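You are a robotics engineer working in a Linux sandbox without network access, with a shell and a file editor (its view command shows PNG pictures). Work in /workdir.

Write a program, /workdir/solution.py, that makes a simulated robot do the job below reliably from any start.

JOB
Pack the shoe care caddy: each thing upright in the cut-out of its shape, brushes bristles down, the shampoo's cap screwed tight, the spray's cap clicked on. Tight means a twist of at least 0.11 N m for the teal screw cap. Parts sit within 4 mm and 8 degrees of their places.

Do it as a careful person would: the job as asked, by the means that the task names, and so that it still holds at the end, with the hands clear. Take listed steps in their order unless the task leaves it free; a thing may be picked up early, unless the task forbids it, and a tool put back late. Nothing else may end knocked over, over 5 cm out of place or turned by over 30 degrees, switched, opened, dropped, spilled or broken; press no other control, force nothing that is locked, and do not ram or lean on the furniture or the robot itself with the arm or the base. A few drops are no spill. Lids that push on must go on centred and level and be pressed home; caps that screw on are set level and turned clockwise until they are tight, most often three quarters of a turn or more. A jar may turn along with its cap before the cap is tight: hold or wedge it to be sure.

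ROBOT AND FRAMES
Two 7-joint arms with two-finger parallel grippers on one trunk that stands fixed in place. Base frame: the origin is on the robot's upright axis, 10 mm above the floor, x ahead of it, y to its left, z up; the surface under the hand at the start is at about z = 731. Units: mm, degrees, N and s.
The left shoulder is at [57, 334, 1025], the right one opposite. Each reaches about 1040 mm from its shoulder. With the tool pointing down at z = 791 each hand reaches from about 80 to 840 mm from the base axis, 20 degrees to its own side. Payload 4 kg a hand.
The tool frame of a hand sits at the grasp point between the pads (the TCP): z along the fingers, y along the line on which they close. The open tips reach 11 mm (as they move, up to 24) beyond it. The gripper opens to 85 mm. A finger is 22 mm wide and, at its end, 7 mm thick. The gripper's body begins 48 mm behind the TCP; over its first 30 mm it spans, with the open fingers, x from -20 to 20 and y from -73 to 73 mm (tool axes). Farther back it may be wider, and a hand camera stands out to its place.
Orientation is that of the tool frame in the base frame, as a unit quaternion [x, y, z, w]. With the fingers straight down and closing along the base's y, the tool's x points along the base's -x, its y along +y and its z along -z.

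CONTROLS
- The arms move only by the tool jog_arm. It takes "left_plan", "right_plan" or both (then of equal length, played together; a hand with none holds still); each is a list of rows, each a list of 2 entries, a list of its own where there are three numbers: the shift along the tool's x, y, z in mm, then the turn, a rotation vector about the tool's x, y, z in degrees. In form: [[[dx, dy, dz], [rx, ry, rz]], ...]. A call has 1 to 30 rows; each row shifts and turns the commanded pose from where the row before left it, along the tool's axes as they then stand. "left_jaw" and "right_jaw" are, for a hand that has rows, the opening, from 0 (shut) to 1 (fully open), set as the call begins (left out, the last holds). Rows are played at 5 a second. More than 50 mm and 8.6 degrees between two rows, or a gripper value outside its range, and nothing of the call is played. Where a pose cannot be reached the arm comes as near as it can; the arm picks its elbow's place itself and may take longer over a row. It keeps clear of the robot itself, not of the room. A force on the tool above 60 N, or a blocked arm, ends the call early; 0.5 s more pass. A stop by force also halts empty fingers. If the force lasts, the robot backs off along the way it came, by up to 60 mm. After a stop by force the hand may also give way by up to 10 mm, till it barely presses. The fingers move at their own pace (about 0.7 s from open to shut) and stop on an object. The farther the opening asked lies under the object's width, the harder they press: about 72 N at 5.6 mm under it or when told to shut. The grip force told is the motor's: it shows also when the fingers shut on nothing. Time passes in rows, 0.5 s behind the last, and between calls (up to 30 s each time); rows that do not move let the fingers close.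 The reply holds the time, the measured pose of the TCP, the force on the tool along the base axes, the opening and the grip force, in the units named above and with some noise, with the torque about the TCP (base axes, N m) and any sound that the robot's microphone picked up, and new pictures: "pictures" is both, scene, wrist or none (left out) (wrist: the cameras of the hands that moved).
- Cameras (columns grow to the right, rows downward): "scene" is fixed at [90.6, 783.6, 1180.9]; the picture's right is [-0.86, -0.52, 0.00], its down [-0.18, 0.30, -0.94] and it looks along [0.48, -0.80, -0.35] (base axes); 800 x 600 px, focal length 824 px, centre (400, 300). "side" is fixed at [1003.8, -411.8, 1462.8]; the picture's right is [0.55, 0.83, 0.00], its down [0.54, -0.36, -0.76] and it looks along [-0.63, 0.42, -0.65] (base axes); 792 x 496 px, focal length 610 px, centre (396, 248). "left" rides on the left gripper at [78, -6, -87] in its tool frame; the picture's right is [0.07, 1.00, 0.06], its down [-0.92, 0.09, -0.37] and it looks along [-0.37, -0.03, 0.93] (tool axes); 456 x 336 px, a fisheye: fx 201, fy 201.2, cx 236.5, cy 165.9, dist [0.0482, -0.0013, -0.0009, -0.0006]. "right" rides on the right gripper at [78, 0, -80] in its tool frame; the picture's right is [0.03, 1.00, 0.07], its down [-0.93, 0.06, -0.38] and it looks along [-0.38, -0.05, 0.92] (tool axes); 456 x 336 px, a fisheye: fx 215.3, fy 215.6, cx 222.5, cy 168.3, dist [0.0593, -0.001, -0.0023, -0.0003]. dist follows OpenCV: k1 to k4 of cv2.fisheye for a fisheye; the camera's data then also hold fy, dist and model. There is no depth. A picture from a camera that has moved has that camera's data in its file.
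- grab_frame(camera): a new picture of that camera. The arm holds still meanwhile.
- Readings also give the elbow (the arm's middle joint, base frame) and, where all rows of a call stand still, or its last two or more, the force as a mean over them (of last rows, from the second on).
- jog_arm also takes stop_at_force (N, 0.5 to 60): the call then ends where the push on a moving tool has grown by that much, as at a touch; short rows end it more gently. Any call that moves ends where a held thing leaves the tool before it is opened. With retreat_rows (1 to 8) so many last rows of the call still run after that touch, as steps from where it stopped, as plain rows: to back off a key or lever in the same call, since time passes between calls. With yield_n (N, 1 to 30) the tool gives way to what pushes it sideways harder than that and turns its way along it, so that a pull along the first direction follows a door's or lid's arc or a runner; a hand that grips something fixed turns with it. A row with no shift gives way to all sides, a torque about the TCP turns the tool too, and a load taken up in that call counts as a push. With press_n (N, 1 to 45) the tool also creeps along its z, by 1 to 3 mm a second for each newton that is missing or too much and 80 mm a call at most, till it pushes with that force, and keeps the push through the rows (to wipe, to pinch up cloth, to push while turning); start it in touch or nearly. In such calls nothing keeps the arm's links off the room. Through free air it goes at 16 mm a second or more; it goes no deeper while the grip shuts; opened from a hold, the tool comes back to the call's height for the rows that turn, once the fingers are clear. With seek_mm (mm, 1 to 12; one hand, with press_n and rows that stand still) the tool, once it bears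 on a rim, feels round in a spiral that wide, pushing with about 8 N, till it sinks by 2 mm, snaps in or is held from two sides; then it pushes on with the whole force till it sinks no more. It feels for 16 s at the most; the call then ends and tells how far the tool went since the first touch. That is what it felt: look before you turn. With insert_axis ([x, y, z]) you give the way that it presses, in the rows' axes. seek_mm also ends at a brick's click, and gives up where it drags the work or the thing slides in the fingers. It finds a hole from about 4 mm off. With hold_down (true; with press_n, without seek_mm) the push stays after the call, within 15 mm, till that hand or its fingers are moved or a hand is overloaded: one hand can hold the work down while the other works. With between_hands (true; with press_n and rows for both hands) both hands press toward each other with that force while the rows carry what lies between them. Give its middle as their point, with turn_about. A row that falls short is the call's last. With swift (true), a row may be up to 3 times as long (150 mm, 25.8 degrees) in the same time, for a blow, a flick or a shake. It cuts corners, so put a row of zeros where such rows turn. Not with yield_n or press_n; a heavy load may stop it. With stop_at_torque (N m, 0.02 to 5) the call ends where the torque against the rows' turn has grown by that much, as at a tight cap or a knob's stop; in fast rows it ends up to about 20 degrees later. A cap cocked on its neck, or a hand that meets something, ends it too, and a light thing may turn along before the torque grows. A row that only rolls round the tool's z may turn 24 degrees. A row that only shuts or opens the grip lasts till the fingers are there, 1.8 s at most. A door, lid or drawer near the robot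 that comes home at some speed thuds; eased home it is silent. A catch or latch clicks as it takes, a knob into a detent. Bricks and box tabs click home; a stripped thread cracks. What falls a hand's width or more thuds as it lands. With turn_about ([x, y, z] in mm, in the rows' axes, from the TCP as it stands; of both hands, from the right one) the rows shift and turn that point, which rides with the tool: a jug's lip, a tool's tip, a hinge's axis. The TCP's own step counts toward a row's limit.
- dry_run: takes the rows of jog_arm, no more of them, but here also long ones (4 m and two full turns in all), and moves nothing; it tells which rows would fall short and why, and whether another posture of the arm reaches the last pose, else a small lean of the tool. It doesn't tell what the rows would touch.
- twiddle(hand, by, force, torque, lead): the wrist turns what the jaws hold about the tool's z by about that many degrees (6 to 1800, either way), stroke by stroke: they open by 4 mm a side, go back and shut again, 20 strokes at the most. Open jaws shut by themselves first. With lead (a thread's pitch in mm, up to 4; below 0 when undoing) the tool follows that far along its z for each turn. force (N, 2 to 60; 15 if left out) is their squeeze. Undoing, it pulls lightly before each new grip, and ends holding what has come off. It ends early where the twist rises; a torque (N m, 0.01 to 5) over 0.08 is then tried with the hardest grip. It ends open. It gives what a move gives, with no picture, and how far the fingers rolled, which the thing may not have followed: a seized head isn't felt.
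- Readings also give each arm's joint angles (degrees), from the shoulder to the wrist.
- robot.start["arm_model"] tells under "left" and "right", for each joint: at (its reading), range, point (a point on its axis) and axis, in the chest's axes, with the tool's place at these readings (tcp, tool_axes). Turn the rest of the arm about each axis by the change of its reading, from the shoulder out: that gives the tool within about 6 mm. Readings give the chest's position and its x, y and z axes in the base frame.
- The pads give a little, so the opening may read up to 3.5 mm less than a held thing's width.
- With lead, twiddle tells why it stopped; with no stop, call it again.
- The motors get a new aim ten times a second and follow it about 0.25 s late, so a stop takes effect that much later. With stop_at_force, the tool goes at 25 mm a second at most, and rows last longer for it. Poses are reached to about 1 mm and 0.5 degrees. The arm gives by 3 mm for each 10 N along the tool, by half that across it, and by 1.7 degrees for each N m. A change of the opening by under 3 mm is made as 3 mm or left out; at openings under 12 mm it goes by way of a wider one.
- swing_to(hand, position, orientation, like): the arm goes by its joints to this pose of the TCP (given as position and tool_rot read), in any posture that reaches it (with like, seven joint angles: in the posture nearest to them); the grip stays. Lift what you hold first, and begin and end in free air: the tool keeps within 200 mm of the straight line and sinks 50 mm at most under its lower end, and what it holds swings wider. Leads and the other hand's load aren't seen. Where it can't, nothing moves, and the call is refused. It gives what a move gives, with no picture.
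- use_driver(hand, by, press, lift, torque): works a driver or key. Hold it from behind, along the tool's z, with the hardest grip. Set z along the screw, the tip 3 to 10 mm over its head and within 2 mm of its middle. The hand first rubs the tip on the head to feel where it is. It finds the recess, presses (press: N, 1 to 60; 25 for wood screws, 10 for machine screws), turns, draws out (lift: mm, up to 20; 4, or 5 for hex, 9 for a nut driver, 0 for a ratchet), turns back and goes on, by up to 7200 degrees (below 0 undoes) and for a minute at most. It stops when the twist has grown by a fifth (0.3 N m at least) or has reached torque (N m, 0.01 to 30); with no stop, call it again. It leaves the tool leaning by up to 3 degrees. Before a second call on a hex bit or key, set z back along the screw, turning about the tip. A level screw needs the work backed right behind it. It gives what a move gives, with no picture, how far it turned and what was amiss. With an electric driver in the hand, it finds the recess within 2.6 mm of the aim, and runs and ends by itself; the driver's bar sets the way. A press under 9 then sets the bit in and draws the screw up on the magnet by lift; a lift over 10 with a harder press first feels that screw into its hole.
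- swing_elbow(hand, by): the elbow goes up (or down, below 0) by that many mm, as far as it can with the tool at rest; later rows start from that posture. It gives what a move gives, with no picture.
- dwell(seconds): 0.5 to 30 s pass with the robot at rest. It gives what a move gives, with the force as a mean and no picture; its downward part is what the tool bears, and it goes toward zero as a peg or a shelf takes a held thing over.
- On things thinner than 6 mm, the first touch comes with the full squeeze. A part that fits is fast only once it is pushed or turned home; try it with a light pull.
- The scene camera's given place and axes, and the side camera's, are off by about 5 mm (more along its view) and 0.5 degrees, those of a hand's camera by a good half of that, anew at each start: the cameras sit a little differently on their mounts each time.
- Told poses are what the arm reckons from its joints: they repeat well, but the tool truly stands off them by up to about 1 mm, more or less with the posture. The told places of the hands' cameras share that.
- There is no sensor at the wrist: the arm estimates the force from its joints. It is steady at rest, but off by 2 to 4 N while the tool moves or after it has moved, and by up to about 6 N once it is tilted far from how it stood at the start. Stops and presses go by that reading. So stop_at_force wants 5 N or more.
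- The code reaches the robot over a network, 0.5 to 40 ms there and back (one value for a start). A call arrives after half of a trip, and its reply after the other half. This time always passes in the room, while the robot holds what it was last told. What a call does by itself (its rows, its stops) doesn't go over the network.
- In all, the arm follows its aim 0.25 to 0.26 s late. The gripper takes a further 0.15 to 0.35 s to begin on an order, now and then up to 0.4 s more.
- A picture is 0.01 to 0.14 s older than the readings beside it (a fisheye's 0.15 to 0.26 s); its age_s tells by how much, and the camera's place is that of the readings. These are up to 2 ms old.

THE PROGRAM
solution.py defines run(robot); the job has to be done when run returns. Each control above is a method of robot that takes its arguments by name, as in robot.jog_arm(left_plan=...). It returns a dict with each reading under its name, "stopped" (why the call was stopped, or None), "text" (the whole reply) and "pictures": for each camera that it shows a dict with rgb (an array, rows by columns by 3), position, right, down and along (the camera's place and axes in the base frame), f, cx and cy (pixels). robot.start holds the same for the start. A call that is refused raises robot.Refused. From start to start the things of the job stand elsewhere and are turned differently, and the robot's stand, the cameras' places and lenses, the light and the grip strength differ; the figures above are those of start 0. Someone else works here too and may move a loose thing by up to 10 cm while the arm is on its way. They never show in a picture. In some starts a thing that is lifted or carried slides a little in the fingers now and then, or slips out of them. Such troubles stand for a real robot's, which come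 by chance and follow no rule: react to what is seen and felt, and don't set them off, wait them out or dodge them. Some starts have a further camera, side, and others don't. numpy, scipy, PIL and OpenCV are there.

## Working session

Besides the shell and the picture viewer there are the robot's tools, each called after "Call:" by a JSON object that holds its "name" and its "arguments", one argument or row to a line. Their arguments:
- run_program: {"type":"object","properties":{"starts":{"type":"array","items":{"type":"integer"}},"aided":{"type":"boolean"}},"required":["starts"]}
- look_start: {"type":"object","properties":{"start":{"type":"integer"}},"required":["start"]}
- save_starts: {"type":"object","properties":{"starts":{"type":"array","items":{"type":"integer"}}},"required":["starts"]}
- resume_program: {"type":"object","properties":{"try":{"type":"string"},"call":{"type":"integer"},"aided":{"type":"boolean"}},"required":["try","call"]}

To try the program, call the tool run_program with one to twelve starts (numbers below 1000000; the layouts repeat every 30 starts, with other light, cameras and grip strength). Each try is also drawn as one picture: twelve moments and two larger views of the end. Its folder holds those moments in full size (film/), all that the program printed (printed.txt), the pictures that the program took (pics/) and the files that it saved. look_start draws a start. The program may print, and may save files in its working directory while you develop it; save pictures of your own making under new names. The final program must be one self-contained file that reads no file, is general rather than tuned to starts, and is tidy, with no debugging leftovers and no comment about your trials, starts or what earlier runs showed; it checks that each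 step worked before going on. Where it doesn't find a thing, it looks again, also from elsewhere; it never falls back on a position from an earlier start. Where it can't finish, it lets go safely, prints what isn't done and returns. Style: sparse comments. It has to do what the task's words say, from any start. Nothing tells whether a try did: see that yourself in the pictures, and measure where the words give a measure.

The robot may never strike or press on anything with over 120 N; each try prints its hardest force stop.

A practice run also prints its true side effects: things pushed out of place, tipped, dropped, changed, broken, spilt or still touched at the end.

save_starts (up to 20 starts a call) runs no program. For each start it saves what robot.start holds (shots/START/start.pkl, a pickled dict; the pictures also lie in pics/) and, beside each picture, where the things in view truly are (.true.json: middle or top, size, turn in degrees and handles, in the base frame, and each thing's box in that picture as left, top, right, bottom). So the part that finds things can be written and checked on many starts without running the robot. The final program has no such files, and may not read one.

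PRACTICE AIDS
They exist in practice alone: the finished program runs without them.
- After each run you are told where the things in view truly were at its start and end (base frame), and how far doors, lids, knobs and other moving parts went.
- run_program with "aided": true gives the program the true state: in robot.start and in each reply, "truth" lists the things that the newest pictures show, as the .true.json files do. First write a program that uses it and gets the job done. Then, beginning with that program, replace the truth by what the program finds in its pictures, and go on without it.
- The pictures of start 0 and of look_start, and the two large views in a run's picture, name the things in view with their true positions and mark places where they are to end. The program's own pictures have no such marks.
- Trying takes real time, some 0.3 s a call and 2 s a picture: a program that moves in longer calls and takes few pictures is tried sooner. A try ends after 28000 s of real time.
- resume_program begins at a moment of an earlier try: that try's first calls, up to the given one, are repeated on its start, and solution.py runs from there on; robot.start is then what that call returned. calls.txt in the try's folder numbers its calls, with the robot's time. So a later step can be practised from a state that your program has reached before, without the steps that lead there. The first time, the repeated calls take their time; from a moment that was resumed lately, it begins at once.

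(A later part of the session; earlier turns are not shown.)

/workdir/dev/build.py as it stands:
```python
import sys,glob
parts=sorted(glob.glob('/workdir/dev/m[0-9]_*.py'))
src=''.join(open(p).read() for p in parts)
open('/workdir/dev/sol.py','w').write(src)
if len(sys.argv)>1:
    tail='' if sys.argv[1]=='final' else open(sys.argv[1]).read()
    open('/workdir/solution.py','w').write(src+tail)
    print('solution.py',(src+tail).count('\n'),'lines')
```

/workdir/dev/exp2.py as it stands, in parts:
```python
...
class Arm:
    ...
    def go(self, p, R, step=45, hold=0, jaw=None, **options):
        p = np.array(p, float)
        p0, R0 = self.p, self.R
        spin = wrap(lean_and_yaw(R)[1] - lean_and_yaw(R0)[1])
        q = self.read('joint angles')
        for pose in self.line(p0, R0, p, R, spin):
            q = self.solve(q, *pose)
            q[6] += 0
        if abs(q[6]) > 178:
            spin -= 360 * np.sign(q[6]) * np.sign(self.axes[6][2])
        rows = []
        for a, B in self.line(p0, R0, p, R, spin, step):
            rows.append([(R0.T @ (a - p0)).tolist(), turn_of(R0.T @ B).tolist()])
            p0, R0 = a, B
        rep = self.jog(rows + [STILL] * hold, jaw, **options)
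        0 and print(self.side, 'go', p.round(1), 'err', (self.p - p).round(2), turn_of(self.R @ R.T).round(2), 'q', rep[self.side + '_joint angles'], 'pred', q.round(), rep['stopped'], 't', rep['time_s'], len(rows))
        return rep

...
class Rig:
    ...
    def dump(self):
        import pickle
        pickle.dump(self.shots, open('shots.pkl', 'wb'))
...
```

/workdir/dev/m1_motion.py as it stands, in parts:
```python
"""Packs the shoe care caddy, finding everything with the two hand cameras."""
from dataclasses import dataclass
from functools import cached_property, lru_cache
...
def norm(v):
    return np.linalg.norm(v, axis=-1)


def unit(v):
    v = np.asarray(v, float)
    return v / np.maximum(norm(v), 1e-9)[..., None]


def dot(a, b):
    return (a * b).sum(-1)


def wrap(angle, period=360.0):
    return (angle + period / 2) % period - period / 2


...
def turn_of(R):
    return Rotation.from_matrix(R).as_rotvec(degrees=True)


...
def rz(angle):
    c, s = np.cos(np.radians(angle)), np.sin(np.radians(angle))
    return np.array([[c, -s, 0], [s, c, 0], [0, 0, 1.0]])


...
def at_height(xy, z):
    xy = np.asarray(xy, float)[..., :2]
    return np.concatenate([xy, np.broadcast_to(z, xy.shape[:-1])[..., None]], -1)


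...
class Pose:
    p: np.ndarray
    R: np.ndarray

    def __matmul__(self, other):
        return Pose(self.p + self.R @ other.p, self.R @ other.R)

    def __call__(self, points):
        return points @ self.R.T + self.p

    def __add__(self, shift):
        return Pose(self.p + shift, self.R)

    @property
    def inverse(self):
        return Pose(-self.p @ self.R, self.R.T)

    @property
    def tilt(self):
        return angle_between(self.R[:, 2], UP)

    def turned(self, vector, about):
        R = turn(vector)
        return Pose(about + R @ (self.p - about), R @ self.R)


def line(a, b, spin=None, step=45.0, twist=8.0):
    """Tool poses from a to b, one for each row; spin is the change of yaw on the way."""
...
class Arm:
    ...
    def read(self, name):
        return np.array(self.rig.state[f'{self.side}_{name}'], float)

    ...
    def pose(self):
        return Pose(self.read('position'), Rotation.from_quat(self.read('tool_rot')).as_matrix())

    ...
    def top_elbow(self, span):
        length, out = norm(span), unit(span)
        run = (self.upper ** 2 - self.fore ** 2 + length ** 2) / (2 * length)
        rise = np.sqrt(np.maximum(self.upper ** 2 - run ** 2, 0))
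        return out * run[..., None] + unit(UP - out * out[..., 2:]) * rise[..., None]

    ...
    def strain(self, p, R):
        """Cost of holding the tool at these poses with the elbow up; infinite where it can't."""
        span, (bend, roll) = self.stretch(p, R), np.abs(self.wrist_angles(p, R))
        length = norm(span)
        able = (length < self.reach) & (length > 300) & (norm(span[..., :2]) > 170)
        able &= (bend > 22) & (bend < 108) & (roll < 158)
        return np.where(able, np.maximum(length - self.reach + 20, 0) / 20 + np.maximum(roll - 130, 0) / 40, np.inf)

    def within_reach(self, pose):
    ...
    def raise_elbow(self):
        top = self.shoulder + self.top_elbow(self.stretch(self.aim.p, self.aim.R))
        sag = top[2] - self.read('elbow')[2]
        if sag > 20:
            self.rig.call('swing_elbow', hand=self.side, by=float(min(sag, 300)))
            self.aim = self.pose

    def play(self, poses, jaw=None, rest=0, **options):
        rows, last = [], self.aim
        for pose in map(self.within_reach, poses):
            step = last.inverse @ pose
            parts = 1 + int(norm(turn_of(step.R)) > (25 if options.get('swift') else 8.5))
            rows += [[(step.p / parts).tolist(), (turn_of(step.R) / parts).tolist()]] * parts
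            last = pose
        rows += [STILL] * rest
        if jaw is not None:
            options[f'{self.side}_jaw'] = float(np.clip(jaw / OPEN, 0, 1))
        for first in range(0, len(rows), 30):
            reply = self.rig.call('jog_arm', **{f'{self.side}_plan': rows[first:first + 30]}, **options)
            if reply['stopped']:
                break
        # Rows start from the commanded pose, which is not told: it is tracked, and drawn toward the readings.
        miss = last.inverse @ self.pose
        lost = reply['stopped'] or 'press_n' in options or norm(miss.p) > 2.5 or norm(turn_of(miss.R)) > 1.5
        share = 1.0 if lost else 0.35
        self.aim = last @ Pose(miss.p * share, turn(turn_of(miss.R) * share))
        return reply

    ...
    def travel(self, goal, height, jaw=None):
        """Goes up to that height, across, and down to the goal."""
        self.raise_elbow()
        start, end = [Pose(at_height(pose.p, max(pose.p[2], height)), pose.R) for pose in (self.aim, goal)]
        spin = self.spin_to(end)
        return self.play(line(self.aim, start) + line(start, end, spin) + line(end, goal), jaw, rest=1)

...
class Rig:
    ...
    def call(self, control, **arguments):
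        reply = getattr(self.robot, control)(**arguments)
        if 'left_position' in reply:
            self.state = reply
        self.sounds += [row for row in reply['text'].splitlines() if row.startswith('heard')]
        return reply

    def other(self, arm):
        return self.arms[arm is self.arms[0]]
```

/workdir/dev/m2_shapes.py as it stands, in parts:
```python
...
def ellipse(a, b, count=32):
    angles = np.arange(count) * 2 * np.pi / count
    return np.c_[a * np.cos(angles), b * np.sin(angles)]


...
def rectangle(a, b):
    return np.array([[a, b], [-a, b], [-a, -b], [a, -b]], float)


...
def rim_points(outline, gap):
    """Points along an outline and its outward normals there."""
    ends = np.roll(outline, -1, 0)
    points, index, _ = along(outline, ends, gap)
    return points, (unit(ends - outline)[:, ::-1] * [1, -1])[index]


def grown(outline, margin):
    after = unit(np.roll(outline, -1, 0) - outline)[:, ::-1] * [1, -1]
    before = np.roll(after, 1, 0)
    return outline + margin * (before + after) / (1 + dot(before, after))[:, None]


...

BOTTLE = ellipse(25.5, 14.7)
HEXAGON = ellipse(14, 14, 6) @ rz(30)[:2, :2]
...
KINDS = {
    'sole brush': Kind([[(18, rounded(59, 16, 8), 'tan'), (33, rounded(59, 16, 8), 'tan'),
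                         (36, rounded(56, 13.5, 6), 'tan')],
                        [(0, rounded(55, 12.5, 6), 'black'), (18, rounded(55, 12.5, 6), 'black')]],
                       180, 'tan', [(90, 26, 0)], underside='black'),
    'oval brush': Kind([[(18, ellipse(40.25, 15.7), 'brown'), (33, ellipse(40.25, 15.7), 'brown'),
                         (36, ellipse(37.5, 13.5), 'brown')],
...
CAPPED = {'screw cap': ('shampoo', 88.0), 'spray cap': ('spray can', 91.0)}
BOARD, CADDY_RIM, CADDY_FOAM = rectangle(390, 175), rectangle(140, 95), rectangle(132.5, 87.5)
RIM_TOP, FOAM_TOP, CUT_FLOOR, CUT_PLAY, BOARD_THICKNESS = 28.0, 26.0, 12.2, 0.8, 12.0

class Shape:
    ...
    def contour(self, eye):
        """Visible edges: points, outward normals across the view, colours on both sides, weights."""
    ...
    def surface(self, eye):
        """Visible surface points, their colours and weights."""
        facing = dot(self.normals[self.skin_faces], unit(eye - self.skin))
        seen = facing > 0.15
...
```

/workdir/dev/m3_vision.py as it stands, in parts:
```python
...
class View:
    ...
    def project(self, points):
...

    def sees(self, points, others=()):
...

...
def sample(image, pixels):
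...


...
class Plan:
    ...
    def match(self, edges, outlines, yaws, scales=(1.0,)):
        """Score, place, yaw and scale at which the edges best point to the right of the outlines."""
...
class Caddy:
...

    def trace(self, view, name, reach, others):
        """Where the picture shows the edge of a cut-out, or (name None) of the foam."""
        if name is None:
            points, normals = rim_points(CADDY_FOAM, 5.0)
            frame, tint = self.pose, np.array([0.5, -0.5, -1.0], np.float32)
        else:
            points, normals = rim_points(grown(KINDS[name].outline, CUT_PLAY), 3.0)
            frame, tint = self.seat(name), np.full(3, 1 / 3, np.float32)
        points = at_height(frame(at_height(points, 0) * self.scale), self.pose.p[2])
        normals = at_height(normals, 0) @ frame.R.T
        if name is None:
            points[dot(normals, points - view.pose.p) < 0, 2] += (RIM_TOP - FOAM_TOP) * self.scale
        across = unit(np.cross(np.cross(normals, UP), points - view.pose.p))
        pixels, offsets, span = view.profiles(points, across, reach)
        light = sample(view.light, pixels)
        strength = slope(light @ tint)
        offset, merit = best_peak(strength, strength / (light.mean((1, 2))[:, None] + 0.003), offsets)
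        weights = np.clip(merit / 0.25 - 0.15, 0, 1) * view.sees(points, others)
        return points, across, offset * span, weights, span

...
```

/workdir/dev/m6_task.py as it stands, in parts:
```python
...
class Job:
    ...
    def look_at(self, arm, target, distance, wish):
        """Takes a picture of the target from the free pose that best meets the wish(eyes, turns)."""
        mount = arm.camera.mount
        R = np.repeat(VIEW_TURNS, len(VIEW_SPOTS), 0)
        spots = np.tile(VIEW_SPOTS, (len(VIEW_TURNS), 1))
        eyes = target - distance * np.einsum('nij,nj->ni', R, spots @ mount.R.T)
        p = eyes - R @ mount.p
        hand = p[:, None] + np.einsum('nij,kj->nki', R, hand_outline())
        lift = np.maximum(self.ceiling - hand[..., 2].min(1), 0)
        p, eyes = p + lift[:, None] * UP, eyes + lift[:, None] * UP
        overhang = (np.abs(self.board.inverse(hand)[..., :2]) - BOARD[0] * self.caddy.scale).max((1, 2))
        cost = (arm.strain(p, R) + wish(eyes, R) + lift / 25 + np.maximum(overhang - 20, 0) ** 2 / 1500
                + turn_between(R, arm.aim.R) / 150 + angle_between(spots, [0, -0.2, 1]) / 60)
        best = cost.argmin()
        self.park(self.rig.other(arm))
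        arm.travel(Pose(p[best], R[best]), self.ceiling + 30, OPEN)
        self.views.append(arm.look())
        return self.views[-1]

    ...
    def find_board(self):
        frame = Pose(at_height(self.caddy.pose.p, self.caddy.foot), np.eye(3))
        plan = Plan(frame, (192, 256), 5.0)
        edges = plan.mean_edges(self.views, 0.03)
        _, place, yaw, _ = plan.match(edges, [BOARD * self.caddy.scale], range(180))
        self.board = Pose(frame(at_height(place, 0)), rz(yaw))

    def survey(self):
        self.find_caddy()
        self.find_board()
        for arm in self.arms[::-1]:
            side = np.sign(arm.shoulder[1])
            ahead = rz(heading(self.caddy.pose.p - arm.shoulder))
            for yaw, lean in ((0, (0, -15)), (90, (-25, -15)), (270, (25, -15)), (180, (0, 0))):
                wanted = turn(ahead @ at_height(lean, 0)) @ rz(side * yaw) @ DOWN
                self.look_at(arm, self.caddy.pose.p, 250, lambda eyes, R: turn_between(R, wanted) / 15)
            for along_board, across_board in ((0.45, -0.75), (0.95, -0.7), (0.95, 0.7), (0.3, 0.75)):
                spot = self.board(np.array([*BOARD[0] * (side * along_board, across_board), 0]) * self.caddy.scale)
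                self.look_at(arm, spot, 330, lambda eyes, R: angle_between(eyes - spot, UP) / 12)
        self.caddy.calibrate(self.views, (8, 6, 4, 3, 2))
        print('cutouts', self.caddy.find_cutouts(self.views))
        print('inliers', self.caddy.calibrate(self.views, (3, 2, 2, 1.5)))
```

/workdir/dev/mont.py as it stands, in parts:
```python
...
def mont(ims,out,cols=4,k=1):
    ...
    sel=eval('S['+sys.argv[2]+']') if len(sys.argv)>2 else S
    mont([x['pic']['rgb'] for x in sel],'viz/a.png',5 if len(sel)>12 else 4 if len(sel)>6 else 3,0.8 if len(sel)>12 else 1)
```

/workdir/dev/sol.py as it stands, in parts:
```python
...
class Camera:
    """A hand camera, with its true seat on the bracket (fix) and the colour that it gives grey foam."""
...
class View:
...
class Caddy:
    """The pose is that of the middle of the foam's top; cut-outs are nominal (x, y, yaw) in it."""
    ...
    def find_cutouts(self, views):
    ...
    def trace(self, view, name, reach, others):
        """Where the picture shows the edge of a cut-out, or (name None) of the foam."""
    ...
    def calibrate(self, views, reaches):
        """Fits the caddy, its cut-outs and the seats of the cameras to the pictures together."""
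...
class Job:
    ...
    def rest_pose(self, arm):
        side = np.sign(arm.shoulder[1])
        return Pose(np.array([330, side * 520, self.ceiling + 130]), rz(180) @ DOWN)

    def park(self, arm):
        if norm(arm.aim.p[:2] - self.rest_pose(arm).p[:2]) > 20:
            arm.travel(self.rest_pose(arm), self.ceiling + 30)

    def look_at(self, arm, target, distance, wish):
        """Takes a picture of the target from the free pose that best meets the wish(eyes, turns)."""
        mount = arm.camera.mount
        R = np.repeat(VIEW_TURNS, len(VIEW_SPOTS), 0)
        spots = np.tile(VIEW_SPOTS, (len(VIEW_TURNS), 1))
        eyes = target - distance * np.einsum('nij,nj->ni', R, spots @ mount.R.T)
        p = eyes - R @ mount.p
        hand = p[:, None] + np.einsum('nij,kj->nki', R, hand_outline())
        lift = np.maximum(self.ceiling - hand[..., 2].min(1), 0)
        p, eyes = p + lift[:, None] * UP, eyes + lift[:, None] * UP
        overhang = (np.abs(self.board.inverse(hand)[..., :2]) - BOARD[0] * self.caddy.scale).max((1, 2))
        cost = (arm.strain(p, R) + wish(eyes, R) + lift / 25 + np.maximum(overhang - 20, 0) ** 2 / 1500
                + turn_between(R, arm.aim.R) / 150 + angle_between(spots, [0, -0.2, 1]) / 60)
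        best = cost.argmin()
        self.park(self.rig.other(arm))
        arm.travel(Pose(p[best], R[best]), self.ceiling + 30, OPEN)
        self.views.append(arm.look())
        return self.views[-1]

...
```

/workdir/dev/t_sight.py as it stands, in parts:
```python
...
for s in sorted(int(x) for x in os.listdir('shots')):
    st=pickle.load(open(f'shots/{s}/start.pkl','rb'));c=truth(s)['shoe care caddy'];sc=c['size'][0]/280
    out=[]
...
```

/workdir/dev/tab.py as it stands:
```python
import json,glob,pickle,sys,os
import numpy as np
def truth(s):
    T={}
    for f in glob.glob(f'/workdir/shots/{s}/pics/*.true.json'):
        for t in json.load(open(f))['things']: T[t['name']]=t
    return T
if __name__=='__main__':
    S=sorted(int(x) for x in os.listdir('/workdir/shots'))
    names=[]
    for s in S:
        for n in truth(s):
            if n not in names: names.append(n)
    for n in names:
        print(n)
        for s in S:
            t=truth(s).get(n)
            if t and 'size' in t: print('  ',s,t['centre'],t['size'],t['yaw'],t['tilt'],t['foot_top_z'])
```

```bash
cd /workdir && python - <<'EOF'
import pickle,os,numpy as np
for s in sorted(int(x) for x in os.listdir('shots')):
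    st=pickle.load(open(f'shots/{s}/start.pkl','rb'))
    for side in ('left','right'):
        q=np.array(st[side+'_joint angles'])
        if abs(q[0])>80 or q[1]<0 or abs(q[2])>80 or abs(q[4])>60 or q[5]<0: print(s,side,q)
s=open('dev/m1_motion.py').read()
s=s.replace('''        return np.where(able, np.maximum(length - self.reach + 20, 0) / 20 + np.maximum(roll - 130, 0) / 40, np.inf)
''','''        elbow_out = dot(self.top_elbow(span)[..., :2], unit(span[..., :2]))
        cost = over(length, self.reach - 20) / 20 + over(roll, 130) / 40 + over(100, elbow_out) / 40
        return np.where(able, cost, np.inf)
''')
s=s.replace('''def wrap(angle''','''def over(value, limit):
    return np.maximum(value - limit, 0)


def wrap(angle''')
s=s.replace("if sag > 20:","if sag > 15:")
s=s.replace('''    def play(self''','''    @property
    def twisted(self):
        joints = self.read('joint angles')
        return np.abs(joints[[0, 2, 4]]).max() > 105 or joints[5] < 0

    def untwist(self, pose):
        with suppress(self.rig.robot.Refused):
            self.rig.call('swing_to', hand=self.side, position=pose.p.tolist(), like=[0, 25, 0, 85, 0, 70, 0],
                          orientation=Rotation.from_matrix(pose.R).as_quat().tolist())
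        self.aim = self.pose

    def play(self''')
s=s.replace("from dataclasses import","from contextlib import suppress\nfrom dataclasses import")
open('dev/m1_motion.py','w').write(s)
s=open('dev/m6_task.py').read()
s=s.replace("[330, side * 520,","[430, side * 520,")
s=s.replace('''            arm.travel(self.rest_pose(arm), self.ceiling + 30)
''','''            arm.travel(self.rest_pose(arm), self.ceiling + 30)
        if arm.twisted:
            arm.untwist(self.rest_pose(arm))

    def engage(self, arm):
        """Clears the other arm out of the way and gives this one its natural posture."""
        self.park(self.rig.other(arm))
        if arm.twisted:
            self.park(arm)
''')
s=s.replace('''        self.park(self.rig.other(arm))
        arm.travel''','''        self.engage(arm)
        arm.travel''').replace('''        self.park(self.rig.other(arm))
        for x, y''','''        self.engage(arm)
        for x, y''')
open('dev/m6_task.py','w').write(s)
EOF
python dev/build.py dev/tail_rec.py
cat > dev/replay.py <<'EOF'
import sys,pickle,glob,os,time; sys.path.insert(0,'/workdir/dev')
from sol import *
import sol
from mont import mont
np.set_printoptions(suppress=True,precision=2,linewidth=200)
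TN={'shampoo':'shoe shampoo bottle','spray can':'rain guard spray can','whitener stick':'whitener stick','lace packet':'red lace packet','sole brush':'long sole brush','oval brush':'oval soft brush','eraser':'yellow suede eraser','wax tin':'leather wax tin','screw cap':'teal screw cap','spray cap':'white spray cap'}
RUNS=['runs/011_start19']+sorted(glob.glob('runs/012_start*'))
def load(run,calib=True):
    S=pickle.load(open(run+'/rec.pkl','rb'))
    cams={s:Camera(None) for s in ('left','right')}
    views=[View(cams[x['side']],x['pic'],Pose(*x['tool']),x['opening']) for x in S]
    T=S[-1]['truth']; c=T['shoe care caddy']; s=T['care kit work board']['size'][0]/780
    cad=Caddy(Pose(np.r_[c['centre'][:2],c['foot_top_z'][0]+26*s],rz(c['yaw'])),s)
    if calib:
        cad.calibrate(views[:18],(8,5,3,2)); cad.find_cutouts(views[:18]); cad.calibrate(views[:18],(3,2,2,1.5))
    return views,cad,T,s
def true_pose(T,name):
    t=T[TN[name]]
    return Pose(np.r_[t['centre'][:2],T['shoe care caddy']['foot_top_z'][0]],rz(t['yaw'])),t['tilt']
EOF
cat > dev/t_cal.py <<'EOF'
from replay import *
A={}
for run in RUNS:
    views,cad,T,s=load(run)
    out=[]
    for name in [None,*cad.cutouts]:
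        M=[];N=[];W=[];F=[]
        for v in views[:18]:
            p,a,m,w,span=cad.trace(v,name,1.5,())
            nn=unit(a[:,:2]); k=(w>.5)&(span<1.5)
            M+=list(m[k]);F+=list(dot(a[:,:2],(p-v.pose.p)[:,:2])[k]>0);N+=list(np.abs(a@cad.pose.R)[k,0]>np.abs(a@cad.pose.R)[k,1])
        M,F,N=map(np.array,(M,F,N))
        A.setdefault(name,[]).append([np.median(M[N]),np.median(M[~N]),np.median(M[F]),np.median(M[~F]),*(cad.cutouts[name][:2]*cad.scale/s if name else (0,0))])
    print(run,'%.4f'%(cad.scale/s),'z %.1f'%(cad.foot-T['shoe care caddy']['foot_top_z'][0]),[np.r_[c.fix.p,turn_of(c.fix.R)] for c in {v.camera for v in views}],np.std([v.offset for v in views[:18]],0))
for n in A: print(n,np.nanmean(A[n],0),np.nanstd(A[n],0))
EOF
python dev/t_cal.py 2>&1 | grep -v Warn
```

```text
15 left [-38.4  43.2 -86.9  91.6  43.2  86.8 129.6]
24 left [120.2 -41.5  75.9  95.8  40.2  94.9 135.2]
79 right [-43.1  36.5 -84.4  89.9  36.4  86.6 137.6]
54321 right [-47.1  35.2 -86.4  90.5  35.2  87.4 139.8]
solution.py 850 lines
runs/011_start19 0.9932 z 0.3 [array([ 0.86,  1.48, -5.49,  0.28, -0.17, -0.33]), array([ 0.78,  5.04, -1.63, -0.19,  0.29,  0.08])] [0.26 0.33 0.2 ]
runs/012_start100 0.9937 z 0.3 [array([-0.86,  1.86, -2.37, -0.41,  0.23, -0.34]), array([-0.54,  0.44, -0.54, -0.33,  0.17, -0.14])] [0.61 0.41 0.15]
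runs/012_start101 0.9927 z 1.6 [array([-1.22,  0.85,  5.39, -0.09,  0.02,  0.12]), array([ 0.82, -0.03,  1.83, -0.05, -0.08,  0.04])] [0.2  0.2  0.17]
runs/012_start107 0.9947 z 0.4 [array([ 1.2 ,  0.51, -1.01, -0.09,  0.04,  0.11]), array([-1.23,  2.83, -2.75, -0.18,  0.26, -0.18])] [0.22 0.19 0.09]
runs/012_start109 1.0535 z -0.3 [array([ 0.97, -0.5 , -7.67,  0.04, -0.05, -0.1 ]), array([-0.81, -1.61, -1.62, -0.09,  0.  , -0.45])] [0.27 0.3  0.2 ]
runs/012_start110 0.9920 z 2.0 [array([ 0.59,  0.87,  2.78, -0.02,  0.36,  0.17]), array([ 1.39,  1.23,  3.06, -0.07, -0.11,  0.46])] [0.2  0.22 0.18]
runs/012_start113 0.9929 z -0.4 [array([ 0.59,  2.38,  1.9 , -0.37,  0.07,  0.01]), array([-3.16,  0.46, -1.03,  0.34,  0.17, -0.03])] [0.25 0.35 0.2 ]
runs/012_start116 0.9988 z -0.7 [array([ 0.18,  0.53, -2.34, -0.16,  0.01, -0.13]), array([ 2.58,  2.08, -5.08,  0.11,  0.07,  0.02])] [0.24 0.32 0.18]
runs/012_start119 0.9945 z -0.1 [array([ 0.74,  5.59,  7.99, -0.3 ,  0.15, -0.  ]), array([ 2.09,  2.01, -5.41, -0.23, -0.36, -0.02])] [0.2  0.24 0.14]
runs/012_start91 0.9945 z 0.2 [array([ 1.16,  1.73, -5.99,  0.  ,  0.03,  0.11]), array([-0.59,  2.22, -3.53, -0.38, -0.06, -0.16])] [0.24 0.18 0.15]
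runs/012_start96 0.9920 z 1.2 [array([ 2.02,  3.39,  6.53, -0.28,  0.1 , -0.35]), array([ 0.86,  2.38,  2.09, -0.09,  0.03, -0.26])] [0.3  0.18 0.15]
runs/012_start98 0.9957 z 0.3 [array([-0.68,  1.62,  9.72, -0.15, -0.32, -0.05]), array([ 1.98,  2.16, -4.95, -0.11, -0.23,  0.26])] [0.6  0.23 0.21]
None [ 0.08 -0.11 -0.07  0.02  0.    0.  ] [0.07 0.06 0.03 0.06 0.   0.  ]
eraser [ 0.09  0.03  0.05  0.06 13.93 -3.94] [0.05 0.04 0.03 0.02 0.37 0.18]
lace packet [  0.02   0.06   0.06   0.02 100.36  52.36] [0.05 0.06 0.05 0.04 1.69 0.96]
oval brush [  0.37   0.2    0.22   0.2  -78.42   0.07] [0.08 0.05 0.05 0.05 1.25 0.21]
shampoo [  0.23   0.17   0.2    0.17 -92.52  52.31] [0.06 0.05 0.06 0.05 1.48 0.94]
sole brush [  0.08   0.01   0.03   0.01 -60.42 -54.2 ] [0.05 0.04 0.04 0.04 0.93 0.82]
spray can [  0.02   0.05   0.03   0.05 -18.21  52.32] [0.05 0.02 0.03 0.03 0.33 0.94]
wax tin [  0.08   0.08   0.1    0.07  92.33 -38.08] [0.04 0.06 0.05 0.04 1.59 0.57]
whitener stick [-0.01 -0.01 -0.01 -0.01 42.08 52.32] [0.05 0.03 0.03 0.03 0.75 0.94]
```

```bash
cd /workdir && cat > dev/t_sizes.py <<'EOF'
from replay import *
from tab import truth
def show(tag,T):
    s=T['shoe care caddy']['size'][0]/280
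    f=lambda n: ('%.0f %.0f %.0f'%tuple(np.array(T[n]['size'])/s)) if n in T else '-'
    print(tag,'%.3f'%s,' | '.join(f(n) for n in ['care kit work board','shoe care caddy',*TN.values()]),[(n,T[TN[n]]['tilt']) for n in TN if TN[n] in T and T[TN[n]]['tilt']>2])
for run in RUNS: show(run[-8:],pickle.load(open(run+'/rec.pkl','rb'))[-1]['truth'])
for s in (26,49,79,30,36,40,41,1000,54321): show(s,truth(s))
EOF
python dev/t_sizes.py
```

```text
_start19 0.971 779 350 12 | 280 189 28 | 51 30 100 | 40 40 115 | 25 28 78 | 34 34 56 | 118 32 36 | 80 31 36 | 46 24 34 | 54 54 31 | 26 26 18 | 41 41 30 [('spray can', 90), ('whitener stick', 90), ('wax tin', 26)]
start100 0.971 779 350 12 | 280 189 28 | 50 30 100 | 40 40 115 | 25 28 78 | 34 34 56 | 118 32 36 | 80 31 36 | 46 24 34 | 54 54 31 | 26 26 18 | 41 41 30 [('screw cap', 90)]
start101 0.971 779 350 12 | 280 189 28 | 50 30 100 | 40 40 115 | 25 28 78 | 34 34 56 | 118 32 36 | 80 31 36 | 46 24 34 | 54 54 31 | 26 26 18 | 41 41 30 [('oval brush', 90)]
start107 1.039 780 350 12 | 280 191 28 | 51 30 100 | 40 40 115 | 24 28 78 | 34 34 56 | 118 32 36 | 81 32 36 | 46 24 34 | 54 54 31 | 26 26 18 | 40 40 30 []
start109 0.971 736 330 11 | 280 189 28 | 51 30 100 | 40 40 115 | 25 28 78 | 34 34 56 | 118 32 36 | 80 31 36 | 46 24 34 | 54 54 31 | 26 26 18 | 41 41 30 [('wax tin', 19), ('spray cap', 18)]
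start110 1.079 781 350 12 | 280 190 28 | 51 30 100 | 40 40 115 | 24 28 78 | 34 34 56 | 118 32 36 | 81 32 36 | 46 24 34 | 54 54 31 | 26 26 18 | 41 41 30 []
start113 0.975 778 350 12 | 280 190 28 | 51 30 99 | 40 40 115 | 25 28 78 | 34 34 56 | 118 32 36 | 80 32 36 | 46 24 34 | 53 53 31 | 26 26 18 | 41 41 30 [('lace packet', 90)]
start116 1.054 776 326 11 | 280 190 28 | 51 29 100 | 40 40 115 | 25 28 78 | 34 34 56 | 118 32 36 | 81 31 36 | 46 24 34 | 54 54 30 | 26 26 18 | 41 41 30 [('eraser', 18)]
start119 0.961 780 350 12 | 280 189 28 | 51 29 100 | 40 40 114 | 24 28 78 | 34 34 56 | 118 32 36 | 80 31 36 | 46 24 34 | 54 54 30 | 26 26 18 | 41 41 30 [('lace packet', 90)]
_start91 0.921 779 349 12 | 280 190 28 | 51 29 100 | 40 40 115 | 24 28 78 | 34 34 56 | 118 31 36 | 80 31 36 | 46 24 34 | 54 54 30 | 26 26 18 | 41 41 30 [('shampoo', 90)]
_start96 1.029 781 350 12 | 280 191 28 | 52 29 100 | 40 40 115 | 24 28 78 | 34 34 56 | 119 32 36 | 81 31 36 | 46 24 34 | 53 53 30 | 26 26 18 | 41 41 30 [('lace packet', 90)]
_start98 0.925 781 350 12 | 280 190 28 | 51 29 101 | 40 40 116 | 24 28 78 | 34 34 56 | 118 32 36 | 80 31 36 | 46 24 34 | 54 54 30 | 26 26 18 | 41 41 30 []
26 1.054 776 326 11 | 280 190 28 | 51 29 100 | 40 40 115 | 25 28 78 | 34 34 56 | 118 32 36 | 81 31 36 | 46 24 34 | 54 54 30 | 26 26 18 | 41 41 30 [('eraser', 18)]
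49 0.971 736 330 11 | 280 189 28 | 51 30 100 | 40 40 115 | 25 28 78 | 34 34 56 | 118 32 36 | 80 31 36 | 46 24 34 | 54 54 31 | 26 26 18 | 41 41 30 [('wax tin', 19), ('spray cap', 19)]
79 0.971 736 330 11 | 280 189 28 | 51 30 100 | 40 40 115 | 25 28 78 | 34 34 56 | 118 32 36 | 80 31 36 | 46 24 34 | 54 54 31 | 26 26 18 | 41 41 30 [('wax tin', 19), ('spray cap', 18)]
30 1.029 780 350 12 | 280 190 28 | 51 29 100 | 40 40 115 | 24 28 78 | 34 34 56 | 118 32 36 | 81 31 36 | 46 24 34 | 53 53 30 | 26 26 18 | 41 41 30 []
36 1.029 781 350 12 | 280 191 28 | 52 29 100 | 40 40 115 | 24 28 78 | 34 34 56 | 119 32 36 | 81 31 36 | 46 24 34 | 53 53 30 | 26 26 18 | 41 41 30 [('lace packet', 90)]
40 0.971 779 350 12 | 280 189 28 | 50 30 100 | 40 40 115 | 25 28 78 | 34 34 56 | 118 32 36 | 80 31 36 | 46 24 34 | 54 54 31 | 26 26 18 | 41 41 30 [('screw cap', 90)]
41 0.971 779 350 12 | 280 189 28 | 50 30 100 | 40 40 115 | 25 28 78 | 34 34 56 | 118 32 36 | 80 31 36 | 46 24 34 | 54 54 31 | 26 26 18 | 41 41 30 [('oval brush', 90)]
1000 0.971 779 350 12 | 280 189 28 | 50 30 100 | 40 40 115 | 25 28 78 | 34 34 56 | 118 32 36 | 80 31 36 | 46 24 34 | 54 54 31 | 26 26 18 | 41 41 30 [('screw cap', 90)]
54321 1.036 781 350 12 | 280 190 28 | 51 30 100 | 40 40 115 | 24 28 78 | 34 34 56 | 118 32 36 | 80 32 36 | 46 24 34 | 54 54 31 | 26 26 18 | 41 41 30 []
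```

```bash
cd /workdir && python - <<'EOF'
s=open('dev/m2_shapes.py').read()
s=s.replace("rectangle(132.5, 87.5)","rectangle(131.8, 86.9)").replace("12.2, 0.8, 12.0","12.2, 0.7, 12.0").replace("ellipse(40.25, 15.7)","ellipse(40.5, 15.8)").replace("ellipse(25.5, 14.7)","ellipse(25.6, 14.8)")
open('dev/m2_shapes.py','w').write(s)
s=open('dev/m3_vision.py').read()
s=s.replace('''    def trace(self, view, name''','''    def balance(self, views):
        """Takes each camera's idea of grey from the foam."""
        points = self.pose(at_height(rim_points(grown(CADDY_FOAM, -7), 5.0)[0], 0) * self.scale)
        for camera in {view.camera for view in views}:
            pixels = [sample(view.rgb, view.project(points[view.sees(points)])) for view in views if view.camera is camera]
            camera.grey = np.median(np.concatenate(pixels), axis=0)

    def trace(self, view, name''')
open('dev/m3_vision.py','w').write(s)
s=open('dev/replay.py').read()
s=s.replace("s=T['care kit work board']['size'][0]/780","s=(c['size'][0]+c['size'][1])/470").replace("(3,2,2,1.5))","(3,2,2,1.5)); cad.balance(views[:18])")
open('dev/replay.py','w').write(s)
s=open('dev/m6_task.py').read()
s=s.replace('''        _, place, yaw, _ = plan.match(edges, [BOARD * self.caddy.scale], range(180))
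        self.board = Pose(frame(at_height(place, 0)), rz(yaw))
''','''        yaw = plan.match(edges, [BOARD], range(180), self.caddy.scale * np.linspace(0.92, 1.08, 5))[2]
        sizes = self.caddy.scale * np.array(list(product(np.linspace(0.9, 1.1, 11), repeat=2)))
        fits = [plan.match(edges, [BOARD * size], yaw + np.arange(-2, 3)) for size in sizes]
        best = np.argmax([fit[0] for fit in fits])
        self.board = Pose(frame(at_height(fits[best][1], 0)), rz(fits[best][2]))
        self.board_half = BOARD[0] * sizes[best]
''').replace("BOARD[0] * self.caddy.scale","self.board_half").replace("np.array([*BOARD[0] * (side * along_board, across_board), 0]) * self.caddy.scale","at_height(self.board_half * (side * along_board, across_board), 0)")
open('dev/m6_task.py','w').write(s)
EOF
python dev/build.py; cat > dev/t_col.py <<'EOF'
from replay import *
C={}
for run in RUNS:
    views,cad,T,s=load(run)
    pts=cad.pose(at_height(rim_points(grown(CADDY_FOAM,-7),5.0)[0],0)*s)
    print(run,'%.4f'%(cad.scale/s),views[0].camera.grey,views[12].camera.grey,np.array([np.median(sample(v.rgb,v.project(pts[v.sees(pts)]))/v.camera.grey) for v in views[:6]+views[10:14]]))
    for name,k in KINDS.items():
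        pose,tilt=true_pose(T,name)
        if tilt>1: continue
        sh=Shape(k.parts,s,k.underside)
        for v in views:
            if norm(v.pose.p-pose.p)>400: continue
            eye=pose.inverse(v.pose.p)
            p,c,w=sh.surface(eye); e=sh.contour(eye)[0]
            uv=v.project(pose(p)); ok=v.sees(pose(p))&(cKDTree(v.project(pose(e))).query(uv)[0]>2.5)
            for cc in set(c[ok]): C.setdefault(name+':'+cc,[]).append(sample(v.rgb,uv[ok&(c==cc)])/v.camera.grey)
    b=T['care kit work board'];bp=Pose(np.r_[b['centre'][:2],b['foot_top_z'][1]],rz(b['yaw']));h=np.array(b['size'][:2])/2
    rng=np.random.default_rng(0)
    for key,P in (('board',bp(at_height(rng.uniform(-1,1,(200,2))*h*[.25,.9]+np.outer(rng.choice([-1,1],200),[h[0]*.7,0]),0))),('cloth',bp(at_height(rim_points(rectangle(*(h+18)),10)[0],-12))),('rim',cad.pose(at_height(rim_points(rectangle(136,91),5)[0],2)*s)),('foam',pts)):
        for v in views: C.setdefault(key,[]).append(sample(v.rgb,v.project(P[v.sees(P)]))/v.camera.grey)
C={k:np.concatenate(v) for k,v in C.items()}
pickle.dump(C,open('dev/colours.pkl','wb'))
EOF
python dev/t_col.py; cat > dev/t_col2.py <<'EOF'
from replay import *
C=pickle.load(open('dev/colours.pkl','rb'))
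ims=[]
for k,c in C.items():
    c=c[np.random.default_rng(0).permutation(len(c))[:4000]]
    t=c.sum(1)+0.3; a=(c[:,0]-c[:,1])/t; b=((c[:,0]+c[:,1])/2-c[:,2])/t; l=np.log(t/3.3)
    im=np.full((240,400,3),255,np.uint8)
    for g in np.arange(-.4,.61,.1):
        cv2.line(im,(int(100+g*240),0),(int(100+g*240),240),(225,225,225) if abs(g)>.01 else (150,150,150)); cv2.line(im,(0,int(130-g*240)),(400,int(130-g*240)),(225,225,225) if abs(g)>.01 else (150,150,150))
    for g in (-2,-1,0,1): cv2.line(im,(int(350+g*45),0),(int(350+g*45),240),(200,200,200))
    for x,y,z,col in zip(a,b,l,np.clip(c*100,0,230)):
        im[int(np.clip(130-y*240,0,239)),int(np.clip(100+x*240,0,249))]=col; im[int(np.clip(130-y*240,0,239)),int(np.clip(350+z*45,250,399))]=col
    cv2.putText(im,k,(3,14),0,.5,(0,0,0)); im[:,-1]=0; im[-1]=0; ims.append(im)
mont(ims,'viz/a.png',4)
EOF
python dev/t_col2.py
```

```text
runs/011_start19 0.9991 [0.51 0.56 0.52] [0.49 0.53 0.52] [1.03 1.03 0.95 1.06 1.01 0.97 1.01 1.   0.98 1.03]
runs/012_start100 0.9997 [0.55 0.59 0.61] [0.58 0.62 0.63] [1.03 0.99 0.95 1.01 0.95 1.04 0.98 1.02 1.03 1.  ]
runs/012_start101 0.9987 [0.49 0.47 0.47] [0.51 0.51 0.52] [1.07 0.96 1.01 0.98 1.04 0.91 0.97 0.97 0.98 1.03]
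runs/012_start107 0.9997 [0.48 0.48 0.5 ] [0.54 0.51 0.53] [1.04 1.07 1.05 0.95 0.89 1.01 1.04 1.05 1.09 0.98]
runs/012_start109 1.0009 [0.56 0.61 0.61] [0.42 0.46 0.5 ] [1.01 0.99 0.96 1.   0.81 1.06 0.94 0.99 1.14 1.02]
runs/012_start110 0.9982 [0.53 0.56 0.61] [0.5  0.51 0.51] [1.02 0.98 1.02 1.04 1.06 0.98 1.03 1.09 1.   0.96]
runs/012_start113 0.9971 [0.53 0.53 0.54] [0.5  0.51 0.56] [0.99 0.97 1.04 0.91 0.94 1.08 1.08 1.   1.   0.97]
runs/012_start116 1.0002 [0.47 0.48 0.47] [0.37 0.41 0.42] [1.01 1.04 0.99 1.04 0.86 1.05 1.02 0.99 0.89 0.99]
runs/012_start119 1.0007 [0.55 0.56 0.53] [0.55 0.56 0.55] [1.1  0.93 0.91 1.01 1.05 1.   1.01 1.08 1.04 0.99]
runs/012_start91 0.9992 [0.45 0.52 0.58] [0.55 0.53 0.51] [0.9  1.08 1.01 1.05 0.96 0.95 1.02 0.93 0.94 0.99]
runs/012_start96 0.9972 [0.53 0.54 0.53] [0.53 0.53 0.57] [1.05 0.94 1.03 1.05 1.04 0.95 1.03 1.02 0.97 0.95]
runs/012_start98 1.0014 [0.47 0.47 0.47] [0.48 0.54 0.58] [0.99 1.03 1.07 0.95 1.01 0.88 1.02 0.96 1.04 1.01]
```

View /workdir/viz/a.png

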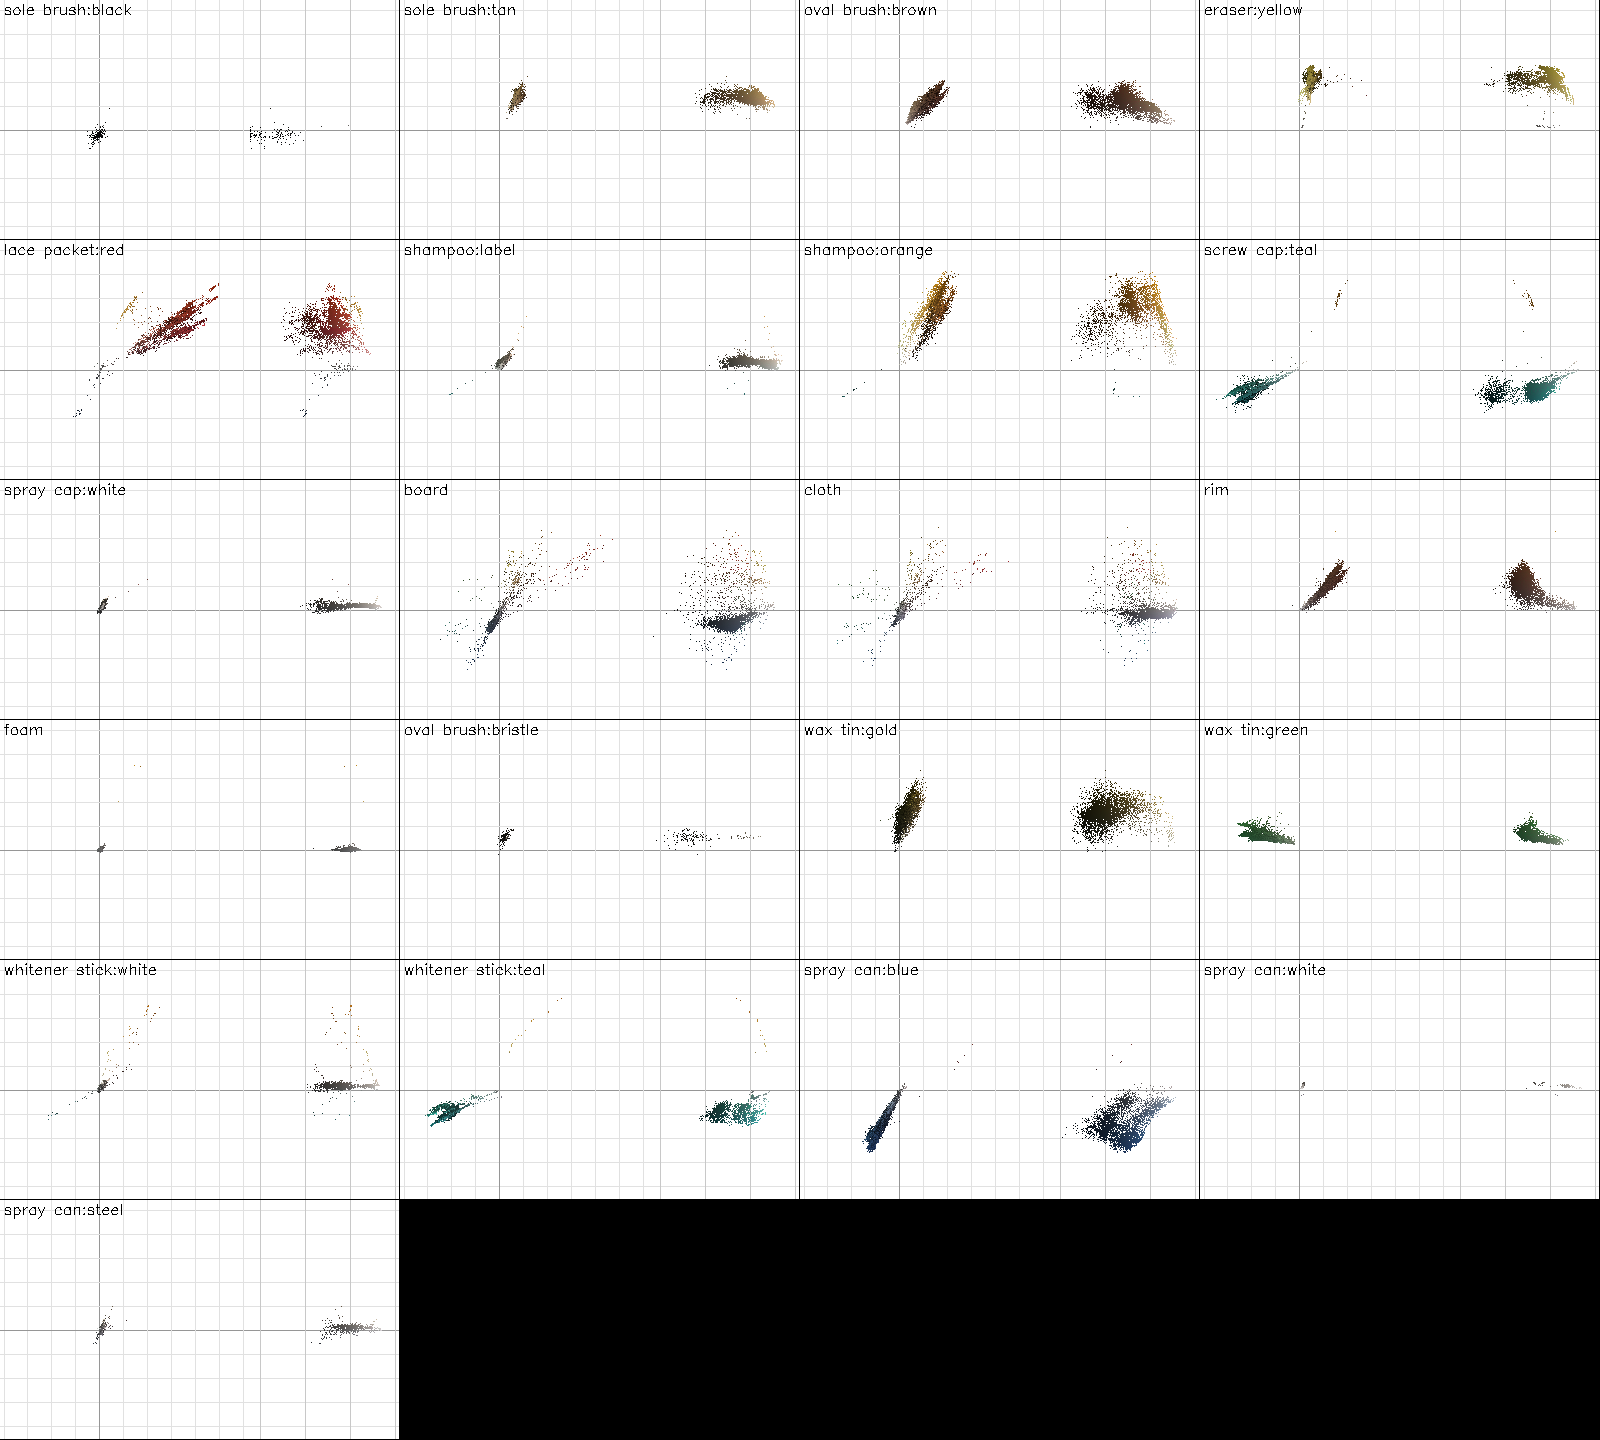

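```bash
cd /workdir && python - <<'EOF'
import pickle,numpy as np
np.set_printoptions(suppress=True,precision=3,linewidth=200)
C=pickle.load(open('dev/colours.pkl','rb'))
for k,c in C.items():
    t=c.sum(1)+0.3; a=(c[:,0]-c[:,1])/t; b=((c[:,0]+c[:,1])/2-c[:,2])/t; l=c.mean(1)
    z=a+1j*b; h=np.angle(np.median(a)+1j*np.median(b)); z=z*np.exp(-1j*h)
    print('%-22s hue %4.0f'%(k,np.degrees(h)),np.percentile(np.degrees(np.angle(z)),[5,95]).round(),'u',np.percentile(z.real,[3,10,50,90,97]),'|v|',np.percentile(abs(z.imag),[90]),'l',np.percentile(l,[3,50,97]).round(2))
EOF
```

```text
sole brush:black       hue -107 [-64. 115.] u [-0.015  0.     0.023  0.047  0.065] |v| [0.023] l [0.01 0.1  0.24]
sole brush:tan         hue   62 [-5.  5.] u [0.119 0.128 0.149 0.172 0.181] |v| [0.014] l [0.4  1.09 1.43]
oval brush:brown       hue   45 [-8. 14.] u [0.066 0.096 0.16  0.22  0.241] |v| [0.026] l [0.17 0.54 1.23]
eraser:yellow          hue   78 [-7.  4.] u [0.143 0.175 0.217 0.251 0.26 ] |v| [0.019] l [0.37 1.04 1.47]
lace packet:red        hue   29 [-6.  7.] u [0.159 0.231 0.381 0.453 0.51 ] |v| [0.045] l [0.28 0.66 1.12]
shampoo:label          hue   69 [-17.  40.] u [0.005 0.013 0.034 0.051 0.059] |v| [0.013] l [0.58 0.96 1.83]
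shampoo:orange         hue   60 [-8. 13.] u [0.1   0.18  0.298 0.375 0.402] |v| [0.043] l [0.18 0.69 1.56]
screw cap:teal         hue -157 [-8.  5.] u [0.078 0.16  0.224 0.274 0.295] |v| [0.029] l [0.18 0.7  1.17]
spray cap:white        hue   56 [-13.  13.] u [0.004 0.013 0.021 0.027 0.032] |v| [0.004] l [0.48 1.44 1.82]
board                  hue -116 [-13. 160.] u [-0.192 -0.034  0.064  0.085  0.097] |v| [0.014] l [0.3  0.61 1.2 ]
cloth                  hue  -78 [-42. 138.] u [-0.114 -0.017  0.017  0.03   0.04 ] |v| [0.044] l [0.42 1.02 1.64]
rim                    hue   43 [-11.   6.] u [0.028 0.062 0.16  0.215 0.237] |v| [0.019] l [0.38 0.53 1.3 ]
foam                   hue   37 [-167.  166.] u [-0.005 -0.003  0.     0.004  0.009] |v| [0.003] l [0.83 1.   1.15]
oval brush:bristle     hue   69 [-13.  18.] u [0.017 0.036 0.057 0.075 0.093] |v| [0.014] l [0.08 0.2  0.99]
wax tin:gold           hue   80 [-11.  17.] u [0.057 0.088 0.157 0.218 0.246] |v| [0.032] l [0.15 0.29 1.05]
wax tin:green          hue  160 [-18.   5.] u [0.052 0.08  0.166 0.225 0.249] |v| [0.025] l [0.46 0.61 1.14]
whitener stick:white   hue   54 [-13.  73.] u [-0.002  0.007  0.022  0.037  0.125] |v| [0.008] l [0.46 0.84 1.87]
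whitener stick:teal    hue -157 [-8.  5.] u [0.063 0.166 0.237 0.288 0.302] |v| [0.031] l [0.36 0.7  1.32]
spray can:blue         hue -117 [-7.  6.] u [0.035 0.06  0.169 0.245 0.264] |v| [0.017] l [0.21 0.52 1.27]
spray can:white        hue   57 [-15.   7.] u [0.008 0.014 0.021 0.028 0.034] |v| [0.004] l [0.69 1.49 2.03]
spray can:steel        hue   47 [-151.   24.] u [-0.016 -0.003  0.013  0.024  0.039] |v| [0.01] l [0.54 0.99 1.84]
```

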